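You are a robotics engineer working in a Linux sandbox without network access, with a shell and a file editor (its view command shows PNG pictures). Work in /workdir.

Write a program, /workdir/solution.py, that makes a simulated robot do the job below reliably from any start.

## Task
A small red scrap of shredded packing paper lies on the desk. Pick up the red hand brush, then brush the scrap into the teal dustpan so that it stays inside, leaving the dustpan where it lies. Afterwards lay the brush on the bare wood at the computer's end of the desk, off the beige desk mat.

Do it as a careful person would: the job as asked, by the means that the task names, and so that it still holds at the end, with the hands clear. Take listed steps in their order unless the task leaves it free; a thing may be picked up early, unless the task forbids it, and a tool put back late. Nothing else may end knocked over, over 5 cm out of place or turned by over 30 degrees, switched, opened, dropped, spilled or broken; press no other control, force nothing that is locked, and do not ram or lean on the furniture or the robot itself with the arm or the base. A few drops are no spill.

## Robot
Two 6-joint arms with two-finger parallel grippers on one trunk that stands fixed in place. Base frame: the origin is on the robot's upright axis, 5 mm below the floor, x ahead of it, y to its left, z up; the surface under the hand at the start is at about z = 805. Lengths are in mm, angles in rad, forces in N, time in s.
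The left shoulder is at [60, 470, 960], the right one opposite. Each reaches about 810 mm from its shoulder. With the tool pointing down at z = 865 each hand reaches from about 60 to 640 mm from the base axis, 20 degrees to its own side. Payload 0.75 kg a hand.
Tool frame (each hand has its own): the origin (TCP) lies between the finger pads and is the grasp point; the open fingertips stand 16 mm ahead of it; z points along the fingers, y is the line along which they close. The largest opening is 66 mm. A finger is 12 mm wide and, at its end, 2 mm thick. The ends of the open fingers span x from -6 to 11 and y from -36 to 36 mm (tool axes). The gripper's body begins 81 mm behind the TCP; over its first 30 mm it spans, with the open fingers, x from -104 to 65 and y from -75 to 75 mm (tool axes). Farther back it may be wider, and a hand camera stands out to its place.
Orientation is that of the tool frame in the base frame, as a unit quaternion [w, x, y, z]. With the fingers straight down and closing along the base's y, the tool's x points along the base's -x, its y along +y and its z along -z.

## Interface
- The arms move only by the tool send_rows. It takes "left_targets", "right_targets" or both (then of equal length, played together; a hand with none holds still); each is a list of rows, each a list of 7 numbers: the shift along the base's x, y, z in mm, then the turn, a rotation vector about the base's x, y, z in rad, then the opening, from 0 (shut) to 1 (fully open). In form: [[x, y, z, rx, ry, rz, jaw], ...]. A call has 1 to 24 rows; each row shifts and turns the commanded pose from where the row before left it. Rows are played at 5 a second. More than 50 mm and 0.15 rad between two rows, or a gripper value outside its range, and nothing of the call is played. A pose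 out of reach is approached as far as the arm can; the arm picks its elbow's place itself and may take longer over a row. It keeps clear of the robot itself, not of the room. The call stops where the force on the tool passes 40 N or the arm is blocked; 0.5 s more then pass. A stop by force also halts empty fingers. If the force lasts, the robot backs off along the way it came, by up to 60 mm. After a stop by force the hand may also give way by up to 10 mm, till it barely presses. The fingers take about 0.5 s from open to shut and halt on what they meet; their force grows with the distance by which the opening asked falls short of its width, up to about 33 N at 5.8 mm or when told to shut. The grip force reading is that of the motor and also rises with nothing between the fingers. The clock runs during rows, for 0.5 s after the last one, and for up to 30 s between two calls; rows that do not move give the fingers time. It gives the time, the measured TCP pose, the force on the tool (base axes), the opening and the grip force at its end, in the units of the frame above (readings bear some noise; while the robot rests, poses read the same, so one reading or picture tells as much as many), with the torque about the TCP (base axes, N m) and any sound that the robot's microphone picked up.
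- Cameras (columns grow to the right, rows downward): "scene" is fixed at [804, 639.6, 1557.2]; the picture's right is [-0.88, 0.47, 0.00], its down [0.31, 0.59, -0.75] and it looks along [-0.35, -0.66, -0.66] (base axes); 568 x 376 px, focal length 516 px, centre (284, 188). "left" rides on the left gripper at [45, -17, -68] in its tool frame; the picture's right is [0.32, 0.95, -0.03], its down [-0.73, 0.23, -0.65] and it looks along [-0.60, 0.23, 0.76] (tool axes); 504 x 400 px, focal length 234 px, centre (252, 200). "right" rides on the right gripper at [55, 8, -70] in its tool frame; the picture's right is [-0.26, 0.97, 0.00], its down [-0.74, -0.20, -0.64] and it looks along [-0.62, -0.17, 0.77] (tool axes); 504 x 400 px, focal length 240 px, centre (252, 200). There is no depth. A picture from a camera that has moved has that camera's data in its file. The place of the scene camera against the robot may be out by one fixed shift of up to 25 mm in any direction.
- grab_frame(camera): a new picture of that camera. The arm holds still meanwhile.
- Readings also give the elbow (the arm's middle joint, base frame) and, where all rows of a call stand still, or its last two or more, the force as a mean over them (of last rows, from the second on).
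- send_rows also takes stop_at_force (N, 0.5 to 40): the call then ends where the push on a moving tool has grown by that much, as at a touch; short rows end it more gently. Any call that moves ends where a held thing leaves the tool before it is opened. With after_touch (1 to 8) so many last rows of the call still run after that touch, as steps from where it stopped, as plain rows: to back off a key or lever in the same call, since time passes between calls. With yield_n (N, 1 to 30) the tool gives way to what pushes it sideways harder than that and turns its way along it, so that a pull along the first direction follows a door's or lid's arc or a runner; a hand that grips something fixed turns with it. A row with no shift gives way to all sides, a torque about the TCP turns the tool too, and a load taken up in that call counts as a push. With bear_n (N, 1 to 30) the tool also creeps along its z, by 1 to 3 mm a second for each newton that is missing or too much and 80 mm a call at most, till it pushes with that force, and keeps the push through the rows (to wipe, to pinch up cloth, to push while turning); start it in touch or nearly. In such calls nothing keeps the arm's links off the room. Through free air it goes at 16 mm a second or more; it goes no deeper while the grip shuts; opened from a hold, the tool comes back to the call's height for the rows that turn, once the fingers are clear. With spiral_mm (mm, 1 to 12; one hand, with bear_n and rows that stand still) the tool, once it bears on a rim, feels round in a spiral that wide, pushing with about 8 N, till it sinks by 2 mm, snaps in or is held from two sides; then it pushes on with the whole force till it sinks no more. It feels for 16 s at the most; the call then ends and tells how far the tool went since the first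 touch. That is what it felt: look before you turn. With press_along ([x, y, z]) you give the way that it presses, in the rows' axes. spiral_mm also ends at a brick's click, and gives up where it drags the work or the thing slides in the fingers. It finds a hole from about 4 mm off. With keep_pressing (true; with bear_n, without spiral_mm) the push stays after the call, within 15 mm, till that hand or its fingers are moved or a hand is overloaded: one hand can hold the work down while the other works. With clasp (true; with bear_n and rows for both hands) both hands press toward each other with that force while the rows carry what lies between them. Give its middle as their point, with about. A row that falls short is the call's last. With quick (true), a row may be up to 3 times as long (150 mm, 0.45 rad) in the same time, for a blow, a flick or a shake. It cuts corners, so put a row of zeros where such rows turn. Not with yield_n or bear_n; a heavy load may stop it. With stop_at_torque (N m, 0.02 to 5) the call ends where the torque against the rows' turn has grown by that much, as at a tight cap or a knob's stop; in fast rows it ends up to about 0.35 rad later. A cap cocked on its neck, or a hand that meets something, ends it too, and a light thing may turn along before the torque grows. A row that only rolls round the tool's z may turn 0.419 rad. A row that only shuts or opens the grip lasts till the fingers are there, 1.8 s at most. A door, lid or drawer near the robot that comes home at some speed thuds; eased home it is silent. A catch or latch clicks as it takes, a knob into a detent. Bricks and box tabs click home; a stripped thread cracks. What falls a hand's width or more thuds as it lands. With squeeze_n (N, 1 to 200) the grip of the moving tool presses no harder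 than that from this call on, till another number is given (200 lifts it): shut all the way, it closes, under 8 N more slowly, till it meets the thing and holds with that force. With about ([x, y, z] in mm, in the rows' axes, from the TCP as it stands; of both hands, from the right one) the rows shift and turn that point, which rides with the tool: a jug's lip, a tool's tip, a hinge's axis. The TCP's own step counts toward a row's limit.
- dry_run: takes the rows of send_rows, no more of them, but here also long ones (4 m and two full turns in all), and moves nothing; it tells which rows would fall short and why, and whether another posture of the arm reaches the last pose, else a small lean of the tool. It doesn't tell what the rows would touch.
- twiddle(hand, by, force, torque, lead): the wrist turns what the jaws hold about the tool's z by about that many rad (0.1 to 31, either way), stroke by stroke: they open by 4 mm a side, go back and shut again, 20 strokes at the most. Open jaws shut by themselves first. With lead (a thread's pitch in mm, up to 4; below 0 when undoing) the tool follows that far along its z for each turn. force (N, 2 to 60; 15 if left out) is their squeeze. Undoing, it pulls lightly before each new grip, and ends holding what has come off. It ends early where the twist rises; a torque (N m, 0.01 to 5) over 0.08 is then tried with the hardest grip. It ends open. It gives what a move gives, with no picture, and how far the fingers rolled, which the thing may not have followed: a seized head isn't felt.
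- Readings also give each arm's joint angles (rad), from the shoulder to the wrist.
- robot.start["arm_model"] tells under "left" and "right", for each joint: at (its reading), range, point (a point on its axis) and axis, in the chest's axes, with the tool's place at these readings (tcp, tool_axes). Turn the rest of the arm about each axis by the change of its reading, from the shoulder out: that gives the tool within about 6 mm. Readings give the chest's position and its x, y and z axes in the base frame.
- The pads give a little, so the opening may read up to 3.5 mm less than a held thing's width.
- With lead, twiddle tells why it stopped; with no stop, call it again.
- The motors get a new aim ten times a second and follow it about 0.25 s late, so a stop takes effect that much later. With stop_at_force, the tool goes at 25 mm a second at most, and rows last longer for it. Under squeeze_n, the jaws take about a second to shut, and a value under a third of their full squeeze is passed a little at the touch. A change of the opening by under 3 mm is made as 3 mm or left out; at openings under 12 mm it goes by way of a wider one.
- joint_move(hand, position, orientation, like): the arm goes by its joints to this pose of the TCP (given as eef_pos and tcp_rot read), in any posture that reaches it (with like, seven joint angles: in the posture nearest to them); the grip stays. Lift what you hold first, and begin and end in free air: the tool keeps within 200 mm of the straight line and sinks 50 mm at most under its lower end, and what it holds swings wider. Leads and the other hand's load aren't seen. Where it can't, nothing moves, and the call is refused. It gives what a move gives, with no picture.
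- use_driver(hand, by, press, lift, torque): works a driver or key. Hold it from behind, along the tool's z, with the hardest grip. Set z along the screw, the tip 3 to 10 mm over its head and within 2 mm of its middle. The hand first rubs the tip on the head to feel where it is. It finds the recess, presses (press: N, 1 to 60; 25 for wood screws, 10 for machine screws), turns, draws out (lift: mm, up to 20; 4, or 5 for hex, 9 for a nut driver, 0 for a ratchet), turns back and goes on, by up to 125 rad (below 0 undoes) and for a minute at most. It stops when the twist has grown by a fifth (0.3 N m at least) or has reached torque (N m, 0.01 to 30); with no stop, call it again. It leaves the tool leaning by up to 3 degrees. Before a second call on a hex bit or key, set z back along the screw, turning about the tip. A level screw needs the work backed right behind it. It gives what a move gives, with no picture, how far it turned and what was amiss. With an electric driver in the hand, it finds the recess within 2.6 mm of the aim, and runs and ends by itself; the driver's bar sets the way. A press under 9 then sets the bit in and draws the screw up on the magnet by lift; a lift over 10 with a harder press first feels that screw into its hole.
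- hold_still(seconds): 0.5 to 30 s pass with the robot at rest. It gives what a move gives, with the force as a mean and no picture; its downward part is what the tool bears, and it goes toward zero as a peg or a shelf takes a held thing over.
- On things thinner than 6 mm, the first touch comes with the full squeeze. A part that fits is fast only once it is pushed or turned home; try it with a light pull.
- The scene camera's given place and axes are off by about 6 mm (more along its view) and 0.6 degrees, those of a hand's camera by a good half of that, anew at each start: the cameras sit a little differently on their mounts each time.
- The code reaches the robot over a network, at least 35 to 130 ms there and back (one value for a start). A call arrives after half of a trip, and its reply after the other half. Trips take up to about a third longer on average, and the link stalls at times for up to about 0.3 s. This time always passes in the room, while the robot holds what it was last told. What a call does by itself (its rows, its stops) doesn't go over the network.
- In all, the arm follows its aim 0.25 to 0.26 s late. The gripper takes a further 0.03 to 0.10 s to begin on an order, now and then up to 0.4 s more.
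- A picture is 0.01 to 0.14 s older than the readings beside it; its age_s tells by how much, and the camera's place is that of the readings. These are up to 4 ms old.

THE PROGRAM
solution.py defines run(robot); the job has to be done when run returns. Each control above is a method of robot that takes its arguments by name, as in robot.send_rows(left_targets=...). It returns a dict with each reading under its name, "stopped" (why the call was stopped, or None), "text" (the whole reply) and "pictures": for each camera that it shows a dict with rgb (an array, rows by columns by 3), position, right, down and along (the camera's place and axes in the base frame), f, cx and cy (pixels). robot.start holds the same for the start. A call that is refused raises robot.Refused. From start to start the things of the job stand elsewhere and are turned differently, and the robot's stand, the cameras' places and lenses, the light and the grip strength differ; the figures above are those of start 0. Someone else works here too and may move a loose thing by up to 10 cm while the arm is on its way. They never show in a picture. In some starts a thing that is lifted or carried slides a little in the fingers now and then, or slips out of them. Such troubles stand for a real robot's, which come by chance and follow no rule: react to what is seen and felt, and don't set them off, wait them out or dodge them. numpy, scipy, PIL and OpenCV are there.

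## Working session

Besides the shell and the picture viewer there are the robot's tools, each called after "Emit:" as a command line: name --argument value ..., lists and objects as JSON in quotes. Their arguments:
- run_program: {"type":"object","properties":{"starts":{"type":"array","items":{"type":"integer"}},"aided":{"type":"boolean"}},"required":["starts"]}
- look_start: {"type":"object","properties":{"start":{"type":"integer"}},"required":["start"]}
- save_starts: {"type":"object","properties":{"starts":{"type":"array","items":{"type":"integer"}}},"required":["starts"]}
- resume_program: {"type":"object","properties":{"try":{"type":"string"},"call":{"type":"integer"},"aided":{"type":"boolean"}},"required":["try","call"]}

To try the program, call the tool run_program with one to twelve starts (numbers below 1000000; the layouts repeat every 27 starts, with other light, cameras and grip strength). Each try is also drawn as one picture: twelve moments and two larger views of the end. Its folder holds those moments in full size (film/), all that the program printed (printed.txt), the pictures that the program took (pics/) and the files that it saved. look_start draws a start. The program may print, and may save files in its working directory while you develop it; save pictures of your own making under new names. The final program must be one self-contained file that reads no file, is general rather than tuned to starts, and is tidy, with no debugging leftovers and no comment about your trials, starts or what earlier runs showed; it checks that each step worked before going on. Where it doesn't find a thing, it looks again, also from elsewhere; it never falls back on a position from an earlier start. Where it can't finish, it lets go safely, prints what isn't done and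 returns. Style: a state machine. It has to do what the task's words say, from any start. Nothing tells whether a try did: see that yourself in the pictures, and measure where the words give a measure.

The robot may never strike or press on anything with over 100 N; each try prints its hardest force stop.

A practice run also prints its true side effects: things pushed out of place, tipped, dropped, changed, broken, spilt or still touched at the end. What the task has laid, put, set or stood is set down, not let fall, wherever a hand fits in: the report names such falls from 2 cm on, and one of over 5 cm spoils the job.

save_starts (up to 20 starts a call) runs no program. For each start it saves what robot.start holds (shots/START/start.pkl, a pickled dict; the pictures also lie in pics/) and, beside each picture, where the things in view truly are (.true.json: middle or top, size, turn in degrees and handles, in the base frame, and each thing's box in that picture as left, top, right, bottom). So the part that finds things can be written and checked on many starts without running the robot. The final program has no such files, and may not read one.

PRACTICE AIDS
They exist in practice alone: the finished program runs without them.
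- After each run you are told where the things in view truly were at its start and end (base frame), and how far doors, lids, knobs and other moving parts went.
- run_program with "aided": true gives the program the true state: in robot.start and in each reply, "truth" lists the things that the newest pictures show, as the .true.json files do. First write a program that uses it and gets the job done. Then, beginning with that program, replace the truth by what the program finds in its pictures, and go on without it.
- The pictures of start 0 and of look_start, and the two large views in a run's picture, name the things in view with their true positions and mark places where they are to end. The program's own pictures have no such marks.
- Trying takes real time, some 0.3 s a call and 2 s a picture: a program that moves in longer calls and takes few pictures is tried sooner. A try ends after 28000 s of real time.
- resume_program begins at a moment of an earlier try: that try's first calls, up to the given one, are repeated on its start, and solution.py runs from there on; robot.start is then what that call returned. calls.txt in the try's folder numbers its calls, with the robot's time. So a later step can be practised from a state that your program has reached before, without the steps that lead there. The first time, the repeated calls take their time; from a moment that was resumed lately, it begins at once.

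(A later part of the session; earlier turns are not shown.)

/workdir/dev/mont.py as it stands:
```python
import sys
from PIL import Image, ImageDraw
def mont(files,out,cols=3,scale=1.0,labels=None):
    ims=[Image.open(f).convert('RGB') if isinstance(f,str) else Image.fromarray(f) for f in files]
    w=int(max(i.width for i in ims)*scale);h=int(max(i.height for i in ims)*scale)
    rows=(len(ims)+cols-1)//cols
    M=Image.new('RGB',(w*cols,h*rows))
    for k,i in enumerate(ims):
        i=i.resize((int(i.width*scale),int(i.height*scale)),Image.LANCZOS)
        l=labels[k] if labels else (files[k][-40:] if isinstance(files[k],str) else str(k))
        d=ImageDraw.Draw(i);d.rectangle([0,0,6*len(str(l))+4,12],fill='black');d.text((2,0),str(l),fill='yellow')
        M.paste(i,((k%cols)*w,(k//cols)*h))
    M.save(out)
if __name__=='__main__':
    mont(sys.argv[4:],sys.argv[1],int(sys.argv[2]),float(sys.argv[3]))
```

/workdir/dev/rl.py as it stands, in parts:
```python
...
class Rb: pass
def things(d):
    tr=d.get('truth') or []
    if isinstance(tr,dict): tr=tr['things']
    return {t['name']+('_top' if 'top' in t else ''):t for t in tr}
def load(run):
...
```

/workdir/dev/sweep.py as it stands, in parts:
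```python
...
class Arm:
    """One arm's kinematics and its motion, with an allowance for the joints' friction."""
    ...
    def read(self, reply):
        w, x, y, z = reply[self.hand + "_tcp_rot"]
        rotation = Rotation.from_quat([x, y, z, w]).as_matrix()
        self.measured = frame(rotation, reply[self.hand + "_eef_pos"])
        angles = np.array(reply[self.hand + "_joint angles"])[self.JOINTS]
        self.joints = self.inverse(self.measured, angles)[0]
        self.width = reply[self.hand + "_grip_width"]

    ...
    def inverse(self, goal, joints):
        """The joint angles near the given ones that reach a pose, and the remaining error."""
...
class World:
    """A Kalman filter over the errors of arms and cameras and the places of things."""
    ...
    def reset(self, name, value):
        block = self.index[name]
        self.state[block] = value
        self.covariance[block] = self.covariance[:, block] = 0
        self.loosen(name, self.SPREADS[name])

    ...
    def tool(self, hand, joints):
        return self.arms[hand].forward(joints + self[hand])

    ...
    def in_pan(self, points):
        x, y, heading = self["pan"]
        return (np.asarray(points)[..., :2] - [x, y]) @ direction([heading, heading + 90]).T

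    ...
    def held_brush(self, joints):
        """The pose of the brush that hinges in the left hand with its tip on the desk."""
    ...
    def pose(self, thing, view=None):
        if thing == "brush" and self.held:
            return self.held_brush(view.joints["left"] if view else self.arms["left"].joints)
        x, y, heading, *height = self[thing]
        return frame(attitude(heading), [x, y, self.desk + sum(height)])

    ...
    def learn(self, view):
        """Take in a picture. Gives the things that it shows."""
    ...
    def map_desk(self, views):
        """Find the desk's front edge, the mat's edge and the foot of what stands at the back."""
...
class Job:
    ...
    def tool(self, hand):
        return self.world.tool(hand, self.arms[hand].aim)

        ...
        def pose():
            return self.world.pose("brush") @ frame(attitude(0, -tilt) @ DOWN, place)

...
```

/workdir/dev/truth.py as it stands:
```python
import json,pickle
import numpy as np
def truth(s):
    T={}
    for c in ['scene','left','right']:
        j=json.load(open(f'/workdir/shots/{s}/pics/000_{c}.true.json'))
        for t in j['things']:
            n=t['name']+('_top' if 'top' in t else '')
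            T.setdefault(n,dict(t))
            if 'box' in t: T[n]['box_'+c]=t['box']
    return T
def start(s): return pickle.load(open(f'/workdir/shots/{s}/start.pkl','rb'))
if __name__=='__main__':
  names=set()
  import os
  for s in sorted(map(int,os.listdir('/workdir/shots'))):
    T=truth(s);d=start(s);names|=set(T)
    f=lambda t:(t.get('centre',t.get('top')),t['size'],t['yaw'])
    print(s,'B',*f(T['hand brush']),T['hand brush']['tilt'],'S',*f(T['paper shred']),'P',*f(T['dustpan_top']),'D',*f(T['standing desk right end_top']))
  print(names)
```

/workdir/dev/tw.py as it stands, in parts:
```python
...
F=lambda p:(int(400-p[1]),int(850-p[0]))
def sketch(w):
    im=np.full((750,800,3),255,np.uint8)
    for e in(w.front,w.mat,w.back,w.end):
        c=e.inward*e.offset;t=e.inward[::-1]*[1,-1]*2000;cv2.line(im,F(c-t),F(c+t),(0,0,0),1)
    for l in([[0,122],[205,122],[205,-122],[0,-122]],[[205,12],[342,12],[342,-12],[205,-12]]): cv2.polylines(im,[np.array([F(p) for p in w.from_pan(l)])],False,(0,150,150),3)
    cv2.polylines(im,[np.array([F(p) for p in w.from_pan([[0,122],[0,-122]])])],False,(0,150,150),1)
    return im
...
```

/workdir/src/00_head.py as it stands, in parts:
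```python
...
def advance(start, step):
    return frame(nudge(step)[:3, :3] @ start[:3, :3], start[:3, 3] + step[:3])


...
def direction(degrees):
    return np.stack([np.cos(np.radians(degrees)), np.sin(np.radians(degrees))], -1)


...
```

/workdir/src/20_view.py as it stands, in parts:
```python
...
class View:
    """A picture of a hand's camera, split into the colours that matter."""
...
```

Emit:
run_program --starts '[1,0,11,2,16,8]' --aided true

```text
start 1: the program ran to its end; ended at 93 s after 55 calls; force stops 0; side effects: none; picture: runs/023_start1/film.png
truly, at the start (base frame, mm): hand brush middle [414.0, 236.0, 844.0], turned -84.0 degrees; paper shred middle [320.0, -16.0, 804.0], turned -54.0 degrees; dustpan top [525.0, -73.0, 807.0], turned 174.0 degrees; standing desk right end top [530.0, -14.0, 802.0], turned -84.0 degrees; desk up button middle [269.0, -86.0, 739.0], slid to -0.0 (shut 0.0, open 2.0); desk down button middle [272.0, -115.0, 739.0], slid to -0.0 (shut 0.0, open 2.0); desk sitting height button middle [275.0, -144.0, 739.0], slid to -0.0 (shut 0.0, open 2.0); desk standing height button middle [278.0, -173.0, 739.0], slid to -0.0 (shut 0.0, open 2.0); dustpan middle [563.0, -78.0, 834.0], turned 174.0 degrees
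truly, at the end (base frame, mm): hand brush middle [511.0, 124.0, 842.0], turned 3.0 degrees; paper shred middle [518.0, -81.0, 808.0], turned 43.0 degrees; dustpan top [530.0, -72.0, 808.0], turned 174.0 degrees; standing desk right end top [530.0, -14.0, 803.0], turned -84.0 degrees; dustpan middle [568.0, -77.0, 835.0], turned 174.0 degrees; mouse middle [552.0, 372.0, 826.0], turned -96.0 degrees; computer glass door middle [566.0, -402.0, 928.0], turned to 0.0 degrees (shut 0.0, open 100.0); mini radio tuning dial middle [809.0, 211.0, 1014.0], turned to 0.0 degrees (shut 0.0, open 270.0); mini radio power button middle [818.0, 201.0, 980.0], slid to -0.0 (shut 0.0, open 2.0); monitor power button middle [786.0, 314.0, 1014.0], slid to -0.0 (shut 0.0, open 2.0)
truly, parts that move: desk up button slides from 0 (shut) to 2 (open) mm: -0 at the start, -0 to -0 on the way, -0 at the end; desk down button slides from 0 (shut) to 2 (open) mm: -0 at the start, -0 to -0 on the way, -0 at the end; desk sitting height button slides from 0 (shut) to 2 (open) mm: -0 at the start, -0 to -0 on the way, -0 at the end; desk standing height button slides from 0 (shut) to 2 (open) mm: -0 at the start, -0 to -0 on the way, -0 at the end; monitor power button slides from 0 (shut) to 2 (open) mm: -0 at the start, -0 to -0 on the way, -0 at the end; desk keyboard menu key slides from 0 (shut) to 4 (open) mm: -0 at the start, -0 to -0 on the way, -0 at the end; desk keyboard second shift key slides from 0 (shut) to 4 (open) mm: -0 at the start, -0 to -0 on the way, -0 at the end; desk keyboard function key slides from 0 (shut) to 4 (open) mm: -0 at the start, -0 to -0 on the way, -0 at the end
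strokes 2 troubles 0 t 93.1
   -> S[122 -11]  TRUE S[122 -9 a49 t0] dpan[5 1 0] berr[0 0 z0 y0.7]

start 0: the program ran to its end; ended at 94 s after 55 calls; force stops 0; side effects: none; picture: runs/023_start0/film.png
truly, at the start (base frame, mm): hand brush middle [453.0, 196.0, 847.0], turned -85.0 degrees; paper shred middle [324.0, 40.0, 807.0], turned 122.0 degrees; dustpan top [582.0, -103.0, 810.0], turned -177.0 degrees; standing desk right end top [563.0, -57.0, 805.0], turned -85.0 degrees; desk down button middle [303.0, -152.0, 742.0], slid to -0.0 (shut 0.0, open 2.0); desk up button middle [301.0, -123.0, 742.0], slid to -0.0 (shut 0.0, open 2.0); desk sitting height button middle [306.0, -181.0, 742.0], slid to -0.0 (shut 0.0, open 2.0); desk standing height button middle [308.0, -210.0, 742.0], slid to -0.0 (shut 0.0, open 2.0); dustpan middle [620.0, -101.0, 837.0], turned -177.0 degrees; mouse middle [594.0, 328.0, 828.0], turned -97.0 degrees; computer glass door middle [590.0, -445.0, 930.0], turned to 0.0 degrees (shut 0.0, open 100.0)
truly, at the end (base frame, mm): hand brush middle [547.0, 76.0, 845.0], turned 2.0 degrees; paper shred middle [576.0, -114.0, 811.0], turned 150.0 degrees; dustpan top [582.0, -103.0, 811.0], turned -177.0 degrees; standing desk right end top [563.0, -57.0, 806.0], turned -85.0 degrees; dustpan middle [620.0, -101.0, 838.0], turned -177.0 degrees; mouse middle [594.0, 328.0, 829.0], turned -97.0 degrees; computer glass door middle [590.0, -445.0, 930.0], turned to 0.0 degrees (shut 0.0, open 100.0); mini radio tuning dial middle [847.0, 162.0, 1017.0], turned to 0.0 degrees (shut 0.0, open 270.0); mini radio power button middle [856.0, 152.0, 983.0], slid to -0.0 (shut 0.0, open 2.0); monitor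 power button middle [826.0, 265.0, 1017.0], slid to -0.0 (shut 0.0, open 2.0)
truly, parts that move: desk down button slides from 0 (shut) to 2 (open) mm: -0 at the start, -0 to -0 on the way, -0 at the end; desk up button slides from 0 (shut) to 2 (open) mm: -0 at the start, -0 to -0 on the way, -0 at the end; desk sitting height button slides from 0 (shut) to 2 (open) mm: -0 at the start, -0 to -0 on the way, -0 at the end; desk standing height button slides from 0 (shut) to 2 (open) mm: -0 at the start, -0 to -0 on the way, -0 at the end; computer glass door turns from 0 (shut) to 100 (open) degrees: 0 at the start, 0 to 0 on the way, 0 at the end; desk keyboard menu key slides from 0 (shut) to 4 (open) mm: -0 at the start, -0 to -0 on the way, -0 at the end; desk keyboard second shift key slides from 0 (shut) to 4 (open) mm: -0 at the start, -0 to -0 on the way, -0 at the end; desk keyboard slash key slides from 0 (shut) to 4 (open) mm: -0 at the start, -0 to -0 on the way, -0 at the end
strokes 2 troubles 0 t 94.3
   -> S[126 -10]  TRUE S[127 -11 a147 t0] dpan[0 0 0] berr[0 0 z0 y-0.7]

start 11: the program ran to its end; ended at 173 s after 84 calls; force stops 0; side effects: dustpan was pushed out of place; hand brush is still touched; picture: runs/023_start11/film.png
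truly, at the start (base frame, mm): hand brush middle [450.0, 162.0, 840.0], turned -95.0 degrees; paper shred middle [380.0, -189.0, 800.0], turned 37.0 degrees; dustpan top [532.0, -151.0, 804.0], turned 95.0 degrees; standing desk right end top [517.0, -106.0, 798.0], turned -95.0 degrees; computer glass door middle [478.0, -493.0, 924.0], turned to 0.0 degrees (shut 0.0, open 100.0); dustpan middle [535.0, -189.0, 830.0], turned 95.0 degrees; mouse middle [612.0, 269.0, 821.0], turned -107.0 degrees; mouse scroll wheel middle [638.0, 253.0, 828.0], turned to -0.0 degrees (shut 0.0, open 360.0)
truly, at the end (base frame, mm): hand brush middle [516.0, 87.0, 889.0], turned -34.0 degrees; paper shred middle [612.0, 101.0, 800.0], turned 180.0 degrees; dustpan top [582.0, -38.0, 804.0], turned 91.0 degrees; standing desk right end top [517.0, -106.0, 799.0], turned -95.0 degrees; mouse middle [612.0, 269.0, 822.0], turned -107.0 degrees; mouse scroll wheel middle [639.0, 253.0, 829.0], turned to -0.0 degrees (shut 0.0, open 360.0); dustpan middle [582.0, -76.0, 831.0], turned 91.0 degrees; monitor power button middle [830.0, 167.0, 1010.0], slid to -0.0 (shut 0.0, open 2.0); spare keyboard middle [827.0, 218.0, 889.0], turned -95.0 degrees; mini radio tuning dial middle [833.0, 63.0, 1010.0], turned to 0.0 degrees (shut 0.0, open 270.0); wrist rest middle [520.0, 551.0, 811.0], turned -93.0 degrees; mini radio middle [875.0, 83.0, 995.0], turned -95.0 degrees
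truly, parts that move: computer glass door turns from 0 (shut) to 100 (open) degrees: 0 at the start, 0 to 0 on the way, 0 at the end; mouse scroll wheel turns from 0 (shut) to 360 (open) degrees: -0 at the start, -0 to -0 on the way, -0 at the end; desk keyboard menu key slides from 0 (shut) to 4 (open) mm: -0 at the start, -0 to -0 on the way, -0 at the end; desk keyboard function key slides from 0 (shut) to 4 (open) mm: -0 at the start, -0 to -0 on the way, -0 at the end; desk keyboard slash key slides from 0 (shut) to 4 (open) mm: -0 at the start, -0 to -0 on the way, -0 at the end; monitor power button slides from 0 (shut) to 2 (open) mm: -0 at the start, -0 to -0 on the way, -0 at the end; desk keyboard second alt key slides from 0 (shut) to 4 (open) mm: -0 at the start, -0 to -0 on the way, -0 at the end; desk keyboard period key slides from 0 (shut) to 4 (open) mm: -0 at the start, -0 to -0 on the way, -0 at the end
strokes 6 troubles 1 t 172.8
     ~~~~^^^^^^^^^^
  File "solution.py", line 1067, in run
    state = state()
  File "/workdir/dev/spy.py", line 42, in g
    try: r=f(job)
           ~^^^^^
  File "solution.py", line 1009, in find_scrap
    raise Trouble("the scrap is not in sight")
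<run_path>.Trouble: the scrap is not in sight

start 2: the program ran to its end; ended at 110 s after 55 calls; force stops 0; side effects: hand brush is still touched; picture: runs/023_start2/film.png
truly, at the start (base frame, mm): hand brush middle [471.0, 200.0, 837.0], turned -90.0 degrees; paper shred middle [333.0, -1.0, 796.0], turned 36.0 degrees; dustpan top [574.0, -95.0, 800.0], turned -1.0 degrees; standing desk right end top [559.0, -61.0, 795.0], turned -90.0 degrees; desk sitting height button middle [291.0, -162.0, 732.0], slid to -0.0 (shut 0.0, open 2.0); desk standing height button middle [291.0, -191.0, 732.0], slid to -0.0 (shut 0.0, open 2.0); mouse middle [623.0, 320.0, 818.0], turned -102.0 degrees; dustpan middle [536.0, -94.0, 827.0], turned -1.0 degrees; computer glass door middle [552.0, -450.0, 920.0], turned to 0.0 degrees (shut 0.0, open 100.0); desk keyboard second control key middle [614.0, 467.0, 824.0], slid to -0.0 (shut 0.0, open 4.0); desk keyboard menu key middle [614.0, 490.0, 824.0], slid to -0.0 (shut 0.0, open 4.0); desk keyboard second shift key middle [633.0, 481.0, 824.0], slid to -0.0 (shut 0.0, open 4.0)
truly, at the end (base frame, mm): hand brush middle [591.0, 72.0, 875.0], turned -5.0 degrees; dustpan top [574.0, -95.0, 800.0], turned -1.0 degrees; standing desk right end top [559.0, -61.0, 795.0], turned -90.0 degrees; dustpan middle [536.0, -94.0, 827.0], turned -1.0 degrees; mouse middle [623.0, 320.0, 818.0], turned -102.0 degrees; mouse scroll wheel middle [651.0, 307.0, 825.0], turned to 0.0 degrees (shut 0.0, open 360.0); mini radio tuning dial middle [860.0, 133.0, 1006.0], turned to 0.0 degrees (shut 0.0, open 270.0); computer glass door middle [552.0, -450.0, 920.0], turned to 0.0 degrees (shut 0.0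, open 100.0); mini radio power button middle [868.0, 122.0, 972.0], slid to -0.0 (shut 0.0, open 2.0); spare keyboard middle [842.0, 287.0, 885.0], turned -90.0 degrees; desk keyboard second control key middle [614.0, 467.0, 825.0], slid to -0.0 (shut 0.0, open 4.0); mini radio middle [901.0, 156.0, 991.0], turned -90.0 degrees; desk keyboard second shift key middle [633.0, 481.0, 825.0], slid to -0.0 (shut 0.0, open 4.0); keycap box middle [902.0, -47.0, 849.0], turned -91.0 degrees; desk keyboard menu key middle [614.0, 490.0, 825.0], slid to -0.0 (shut 0.0, open 4.0); desk keyboard enter key middle [652.0, 477.0, 824.0], slid to -0.0 (shut 0.0, open 4.0)
truly, parts that move: desk sitting height button slides from 0 (shut) to 2 (open) mm: -0 at the start, -0 to -0 on the way, -0 at the end; desk standing height button slides from 0 (shut) to 2 (open) mm: -0 at the start, -0 to -0 on the way, -0 at the end; computer glass door turns from 0 (shut) to 100 (open) degrees: 0 at the start, 0 to 0 on the way, 0 at the end; desk keyboard second control key slides from 0 (shut) to 4 (open) mm: -0 at the start, -0 to -0 on the way, -0 at the end; desk keyboard menu key slides from 0 (shut) to 4 (open) mm: -0 at the start, -0 to -0 on the way, -0 at the end; desk keyboard second shift key slides from 0 (shut) to 4 (open) mm: -0 at the start, -0 to -0 on the way, -0 at the end; desk keyboard enter key slides from 0 (shut) to 4 (open) mm: -0 at the start, -0 to -0 on the way, -0 at the end; desk keyboard backslash key slides from 0 (shut) to 4 (open) mm: -0 at the start, -0 to -0 on the way, -0 at the end
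strokes 3 troubles 1 t 109.9
     ~~~~^^^^^^^^^^
  File "solution.py", line 1067, in run
    state = state()
  File "/workdir/dev/spy.py", line 42, in g
    try: r=f(job)
           ~^^^^^
  File "solution.py", line 1009, in find_scrap
    raise Trouble("the scrap is not in sight")
<run_path>.Trouble: the scrap is not in sight

start 16: the program ran to its end; ended at 107 s after 57 calls; force stops 0; side effects: hand brush is still touched; picture: runs/023_start16/film.png
truly, at the start (base frame, mm): hand brush middle [416.0, 133.0, 847.0], turned -93.0 degrees; paper shred middle [329.0, 21.0, 807.0], turned 57.0 degrees; dustpan top [541.0, -218.0, 811.0], turned 0.0 degrees; standing desk right end top [493.0, -132.0, 806.0], turned -93.0 degrees; mouse middle [573.0, 246.0, 829.0], turned -105.0 degrees; dustpan middle [503.0, -218.0, 837.0], turned 0.0 degrees; computer glass door middle [469.0, -520.0, 931.0], turned to 0.0 degrees (shut 0.0, open 100.0); desk keyboard menu key middle [571.0, 417.0, 835.0], slid to -0.0 (shut 0.0, open 4.0); desk keyboard function key middle [572.0, 441.0, 835.0], slid to -0.0 (shut 0.0, open 4.0)
truly, at the end (base frame, mm): hand brush middle [632.0, -106.0, 901.0], turned -41.0 degrees; paper shred middle [697.0, -80.0, 808.0], turned 63.0 degrees; dustpan top [541.0, -218.0, 811.0], turned 0.0 degrees; standing desk right end top [493.0, -132.0, 806.0], turned -93.0 degrees; dustpan middle [503.0, -218.0, 838.0], turned 0.0 degrees; mini radio power button middle [810.0, 38.0, 983.0], slid to -0.0 (shut 0.0, open 2.0); mini radio tuning dial middle [802.0, 49.0, 1017.0], turned to 0.0 degrees (shut 0.0, open 270.0); mouse scroll wheel middle [601.0, 232.0, 836.0], turned to -0.0 degrees (shut 0.0,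 open 360.0); mini radio middle [843.0, 71.0, 1002.0], turned -93.0 degrees; keycap box middle [830.0, -138.0, 860.0], turned -85.0 degrees; mouse middle [573.0, 246.0, 829.0], turned -105.0 degrees; spare keyboard middle [790.0, 204.0, 896.0], turned -93.0 degrees
truly, parts that move: computer glass door turns from 0 (shut) to 100 (open) degrees: 0 at the start, 0 to 0 on the way, 0 at the end; desk keyboard menu key slides from 0 (shut) to 4 (open) mm: -0 at the start, -0 to -0 on the way, -0 at the end; desk keyboard function key slides from 0 (shut) to 4 (open) mm: -0 at the start, -0 to -0 on the way, -0 at the end; desk keyboard slash key slides from 0 (shut) to 4 (open) mm: -0 at the start, -0 to -0 on the way, -0 at the end; desk keyboard period key slides from 0 (shut) to 4 (open) mm: -0 at the start, -0 to -0 on the way, -0 at the end; mini radio tuning dial turns from 0 (shut) to 270 (open) degrees: 0 at the start, 0 to 0 on the way, 0 at the end; desk keyboard second control key slides from 0 (shut) to 4 (open) mm: -0 at the start, -0 to -0 on the way, -0 at the end; desk keyboard semicolon key slides from 0 (shut) to 4 (open) mm: -0 at the start, -0 to -0 on the way, -0 at the end
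strokes 3 troubles 1 t 106.7
     ~~~~^^^^^^^^^^
  File "solution.py", line 1067, in run
    state = state()
  File "/workdir/dev/spy.py", line 42, in g
    try: r=f(job)
           ~^^^^^
  File "solution.py", line 1009, in find_scrap
    raise Trouble("the scrap is not in sight")
<run_path>.Trouble: the scrap is not in sight

start 8: the program ran to its end; ended at 80 s after 44 calls; force stops 0; side effects: dustpan was pushed out of place; picture: runs/023_start8/film.png
truly, at the start (base frame, mm): hand brush middle [465.0, 195.0, 848.0], turned -87.0 degrees; paper shred middle [413.0, -109.0, 807.0], turned -151.0 degrees; dustpan top [602.0, -123.0, 811.0], turned 173.0 degrees; standing desk right end top [566.0, -61.0, 806.0], turned -87.0 degrees; desk sitting height button middle [304.0, -176.0, 743.0], slid to -0.0 (shut 0.0, open 2.0); desk standing height button middle [305.0, -205.0, 743.0], slid to -0.0 (shut 0.0, open 2.0); desk down button middle [303.0, -147.0, 743.0], slid to -0.0 (shut 0.0, open 2.0); desk up button middle [302.0, -118.0, 743.0], slid to -0.0 (shut 0.0, open 2.0); mouse middle [611.0, 323.0, 829.0], turned -99.0 degrees; computer glass door middle [579.0, -450.0, 931.0], turned to 0.0 degrees (shut 0.0, open 100.0); dustpan middle [639.0, -128.0, 837.0], turned 173.0 degrees
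truly, at the end (base frame, mm): hand brush middle [551.0, 131.0, 837.0], turned 6.0 degrees; paper shred middle [653.0, -44.0, 812.0], turned -113.0 degrees; dustpan top [658.0, -61.0, 811.0], turned 134.0 degrees; standing desk right end top [566.0, -61.0, 806.0], turned -87.0 degrees; dustpan middle [685.0, -88.0, 838.0], turned 134.0 degrees; mouse middle [611.0, 323.0, 829.0], turned -99.0 degrees; computer glass door middle [579.0, -450.0, 931.0], turned to 0.0 degrees (shut 0.0, open 100.0); mini radio tuning dial middle [857.0, 148.0, 1017.0], turned to 0.0 degrees (shut 0.0, open 270.0); mini radio power button middle [866.0, 137.0, 983.0], slid to -0.0 (shut 0.0, open 2.0); monitor power button middle [841.0, 251.0, 1018.0], slid to -0.0 (shut 0.0, open 2.0); desk keyboard second control key middle [594.0, 469.0, 836.0], slid to -0.0 (shut 0.0, open 4.0)
truly, parts that move: desk sitting height button slides from 0 (shut) to 2 (open) mm: -0 at the start, -0 to -0 on the way, -0 at the end; desk standing height button slides from 0 (shut) to 2 (open) mm: -0 at the start, -0 to -0 on the way, -0 at the end; desk down button slides from 0 (shut) to 2 (open) mm: -0 at the start, -0 to -0 on the way, -0 at the end; desk up button slides from 0 (shut) to 2 (open) mm: -0 at the start, -0 to -0 on the way, -0 at the end; computer glass door turns from 0 (shut) to 100 (open) degrees: 0 at the start, 0 to 0 on the way, 0 at the end; desk keyboard second control key slides from 0 (shut) to 4 (open) mm: -0 at the start, -0 to -0 on the way, -0 at the end; desk keyboard menu key slides from 0 (shut) to 4 (open) mm: -0 at the start, -0 to -0 on the way, -0 at the end; desk keyboard second shift key slides from 0 (shut) to 4 (open) mm: -0 at the start, -0 to -0 on the way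, -0 at the end
strokes 1 troubles 0 t 79.5
   -> S[116 10]  TRUE S[118 8 a113 t0] dpan[46 40 -39] berr[150 142 z8 y-44.6]
```

```bash
cd /workdir; for s in 8 11; do echo == $s; sed -n '/^FIND/,$p' runs/023_start$s/spy.txt | grep -v '^[A-Z]' | grep -v 'File\|~~\|\^' | sed 's/grip.*//' ; done
```

```text
== 8
    pic 26 r bp b(116 1.00 1.3) p(139 0.96 0.9) sc[-56 -11 L21]
   -> S[-56 -11]  TRUE S[-55 -9 a36 t0] dpan[0 0 0] berr[-2 1 z-1 y-0.1] 
    plan 2.5 6.8s | phi66 h-74 p4 a-36 ->[105 -15] +0
   -> S[-56 -11]  TRUE S[-55 -9 a36 t0] dpan[0 0 0] berr[-1 -1 z-1 y-0.2] 
    pic 30 r bp b(220 0.78 1.5) p(76 0.94 0.6) sc[-56 -10 L21]
   -> S[105 -14]  TRUE S[118 10 a113 t0] dpan[0 0 0] berr[1 4 z-1 y1.6] 
    pic 35 r bp b(112 0.99 2.5) p(224 0.63 1.2) found-p(224 0.86 1.2) sc[116 10 L19]
   -> S[116 10]  TRUE S[118 10 a113 t0] dpan[0 0 0] berr[-1 0 z1 y1.2] 
   -> S[116 10]  TRUE S[118 8 a113 t0] dpan[46 40 -39] berr[150 142 z8 y-44.6] 
    pic 44 l  b(24 0.15 1.8) p(0 0.00 0.0) sc[61 234 L38] sc[41 258 L12]
   -> S[116 10]  TRUE S[118 8 a113 t0] dpan[46 40 -39] berr[150 142 z8 y-44.6] 
== 11
    pic 26 r bp b(95 0.97 1.0) p(238 0.99 1.3) sc[158 -156 L22]
   -> S[158 -156]  TRUE S[158 -154 a122 t0] dpan[0 0 0] berr[-1 -2 z0 y-0.2] 
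    plan 7.3 9.8s | phi180 h-84 p22 a-12 ->[-48 -160] +2
   -> S[158 -156]  TRUE S[155 -155 a122 t1] dpan[0 0 0] berr[0 0 z-1 y0.7] 
    pic 30 r bp b(83 1.00 2.2) p(71 0.68 1.2)
   -> S[-47 -161]  TRUE S[155 -155 a122 t1] dpan[0 0 0] berr[-3 0 z3 y0.1] 
    pic 35 r bp b(180 0.81 3.4) p(130 0.86 1.3) sc[-54 -158 L22]
   -> S[-54 -158]  TRUE S[-54 -155 a120 t0] dpan[0 0 0] berr[-2 1 z-1 y-0.7] 
    plan 3.8 10.0s | phi88 h-78 p4 a-36 ->[-75 92] +1
   -> S[-54 -158]  TRUE S[-54 -155 a120 t0] dpan[0 0 0] berr[2 1 z-1 y-0.5] 
    pic 38 r bp b(78 1.00 1.5) p(154 0.98 1.9) sc[-55 -156 L23]
   -> S[-75 92]  TRUE S[-71 112 a9 t0] dpan[0 0 0] berr[-1 0 z1 y-0.2] 
    pic 43 r bp b(103 1.00 0.8) p(240 0.98 1.7) sc[-71 112 L21]
   -> S[-71 112]  TRUE S[-71 112 a9 t0] dpan[0 0 0] berr[-2 0 z0 y0.0] 
    plan 2.4 8.0s | phi-88 h-26 p8 a-27 ->[105 15] +0
   -> S[-71 112]  TRUE S[-66 113 a7 t0] dpan[0 0 0] berr[-3 -1 z-2 y-0.6] 
    pic 46 r bp b(113 0.91 1.9) p(216 0.99 1.4) sc[-64 113 L18]
   -> S[105 16]  TRUE S[-12 80 a7 t0] dpan[0 0 0] berr[-4 1 z1 y0.8] 
    pic 50 r bp b(197 0.97 3.1) p(218 0.76 0.9) sc[-13 80 L23]
   -> S[-13 80]  TRUE S[-12 80 a7 t0] dpan[0 0 0] berr[-3 -1 z0 y0.1] 
    plan 2.1 2.1s | phi-88 h-26 p8 a-27 ->[105 15] +0
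   -> S[-13 80]  TRUE S[-3 16 a89 t0] dpan[27 114 -17] berr[-130 81 z-4 y-17.1] 
    pic 53 r bp b(105 0.72 5.0) p(0 0.00 0.0) found-p(275 0.99 1.8)
   -> S[221 -8]  TRUE S[-52 17 a91 t0] dpan[8 68 -19] berr[47 -8 z4 y-2.0] 
    pic 59 r bp b(51 0.80 2.6) p(63 0.49 3.7) found-p(118 0.99 0.9)
    pic 61 r bp b(160 1.00 1.5) p(248 0.68 1.5) sc[-53 13 L19]
   -> S[-53 13]  TRUE S[-52 17 a91 t0] dpan[8 68 -19] berr[-1 -3 z1 y-0.4] 
    plan 2.3 0.2s | phi-88 h-16 p4 a-36 ->[105 15] +0
   -> S[-53 13]  TRUE S[-3 25 a90 t0] dpan[52 116 -5] berr[-38 -22 z-1 y14.4] 
    pic 65 r bp b(45 0.98 0.7) p(7 0.04 0.5) found-p(250 0.92 0.8)
   -> S[160 -12]  TRUE S[-5 33 a89 t0] dpan[47 113 -4] berr[3 -5 z4 y1.0] 
    pic 70 r bp b(48 0.98 4.1) p(173 0.65 4.6) sc[-6 29 L22]
   -> S[-6 29]  TRUE S[-5 33 a89 t0] dpan[47 113 -4] berr[2 -6 z2 y0.7] 
    plan 24.7 0.4s | phi-77 h-34 p14 a-21 ->[105 -15] +0
   -> S[-6 29]  TRUE S[-5 33 a89 t0] dpan[47 113 -4] berr[1 -9 z-1 y0.3] 
    pic 73 r bp b(95 0.96 3.5) p(131 0.82 1.3)
   -> S[105 -15]  TRUE S[-5 33 a89 t0] dpan[47 113 -4] berr[-1 -7 z2 y1.0] 
    pic 78 r bp b(89 0.97 1.2) p(169 0.78 1.8) found-p(168 0.88 1.7)
    pic 80 r bp b(110 0.78 1.0) p(204 0.89 3.6)
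    pic 82 r bp b(88 0.89 0.6) p(111 0.96 0.4)
    pic 84 r bp b(64 0.97 1.1) p(138 0.93 1.5)
   TROUBLE the scrap is not in sight  TRUE S[-5 33 a89 t0] dpan[47 113 -4] berr[-1 -6 z1 y0.8]
    state = state()
    try: r=f(job)
    raise Trouble("the scrap is not in sight")
<run_path>.Trouble: the scrap is not in sight
```

View /workdir/runs/023_start8/film.png

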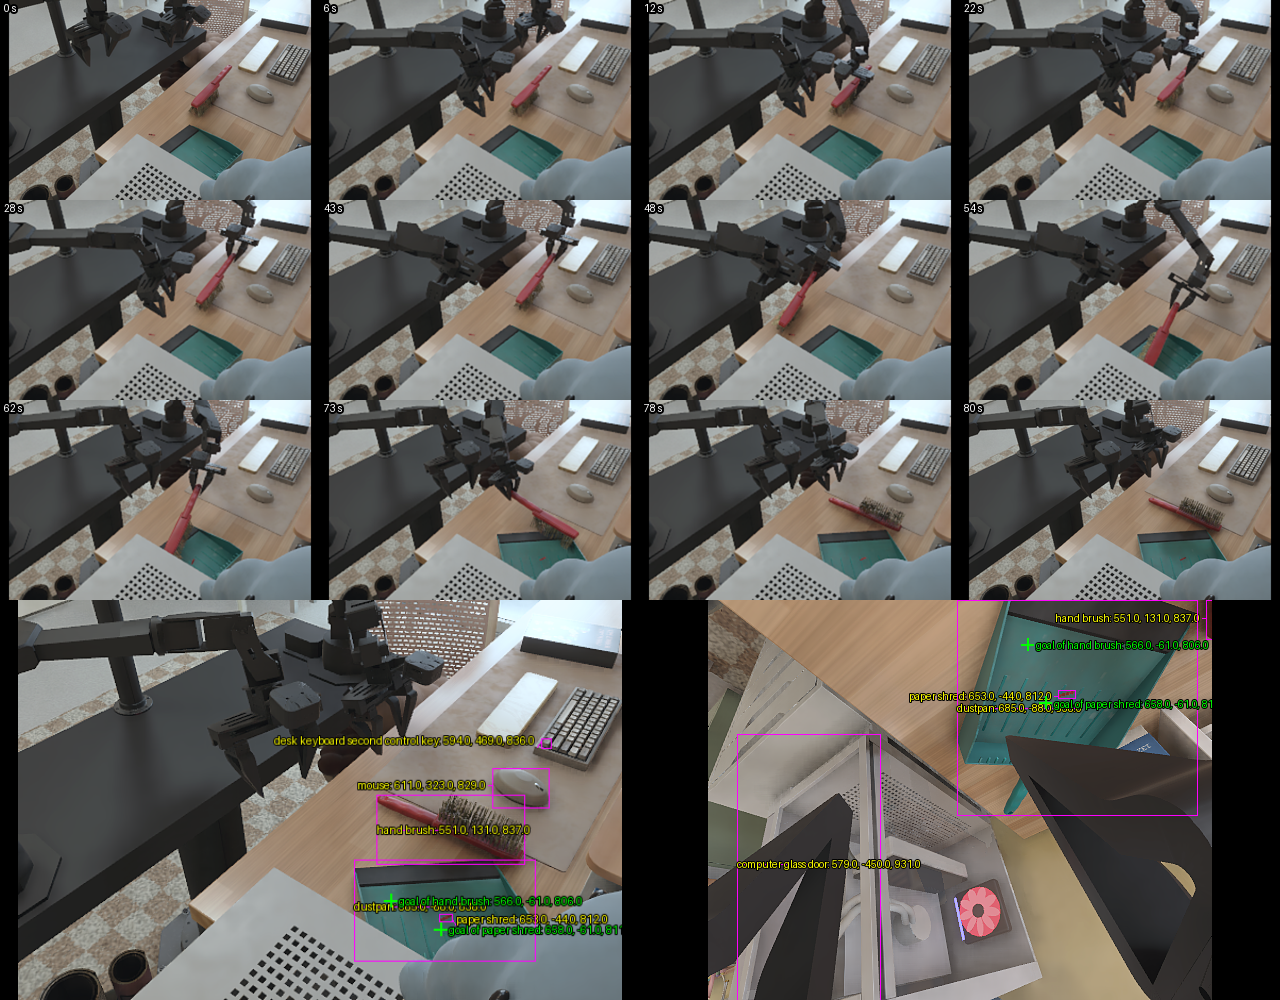

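```bash
cd /workdir/dev && cat > paths.py <<'E'
"draw the commanded brush paths of a run: paths.py run call,call,..."
from tw import *
run=sys.argv[1];s=int(run.split('start')[1]);L=pickle.load(open(f'/workdir/runs/{run}/log.pkl','rb'))
r=Rb();r.start=L[0];arms={h:Arm(r,h) for h in('left','right')};w=World(arms);V=[];A=arms['left'];cmd=A.measured;ims=[];lab=[];T={}
for h in arms: V.append(View(h,L[0]['pictures'][h],arms));w.learn(V[-1])
want=list(map(int,sys.argv[2:]))
for n,d in enumerate(L[1:],1):
    name,k=d['call']
    if 'pic' in d:
        V.append(View(d['cam'],d['pic'],arms));w.learn(V[-1])
    else:
        for a in arms.values(): a.read(d)
    if 'left_targets' in k:
        cs=[]
        for row in k['left_targets']: cmd=advance(cmd,np.array(row[:6]));cs.append(cmd)
        if not w.held and 15<A.width<26:
            w.map_desk(V);t=(np.linalg.inv(w.pose('brush'))@w.tool('left',A.joints))[:3,3];w.reset('grip',[t[0],0,t[2],0,0]);w.held=True
        elif w.held and A.width>40: w.held=False
        elif w.held and (n in want or not want and len(cs)>5):
            im=sketch(w);q=A.joints;e=A.inverse(cs[-1],q)[0]-q
            for j,c in enumerate(cs[::-1]):
                q=A.inverse(c,q)[0];P=w.held_brush(q-e*.5);st=np.r_[P[:2,3],Rotation.from_matrix(P[:3,:3]).as_euler('ZXY',degrees=True)[[0,2,1]]]
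                f=j/len(cs);cv2.line(im,F(st[:2]),F(st[:2]-60*direction(st[2])),(0,int(200*f),int(255*(1-f))),1);cv2.circle(im,F(st[:2]),2,(0,0,0),-1)
                if want and j%2==0: print(n,w.in_pan(st).round(),st[2:].round())
            if 'paper shred' in T: cv2.circle(im,F(T['paper shred']['centre']),6,(255,0,0),-1)
            ims.append(im[:700,150:750]);lab.append(n)
    T.update(things(d))
mont(ims,'/workdir/dev/m.png',min(len(ims),5),.6,lab)
E
python paths.py 023_start11; cp m.png m1.png;  python paths.py 023_start8; python mont.py m.png 1 1 m1.png m.png
```

```text
(no output)
```

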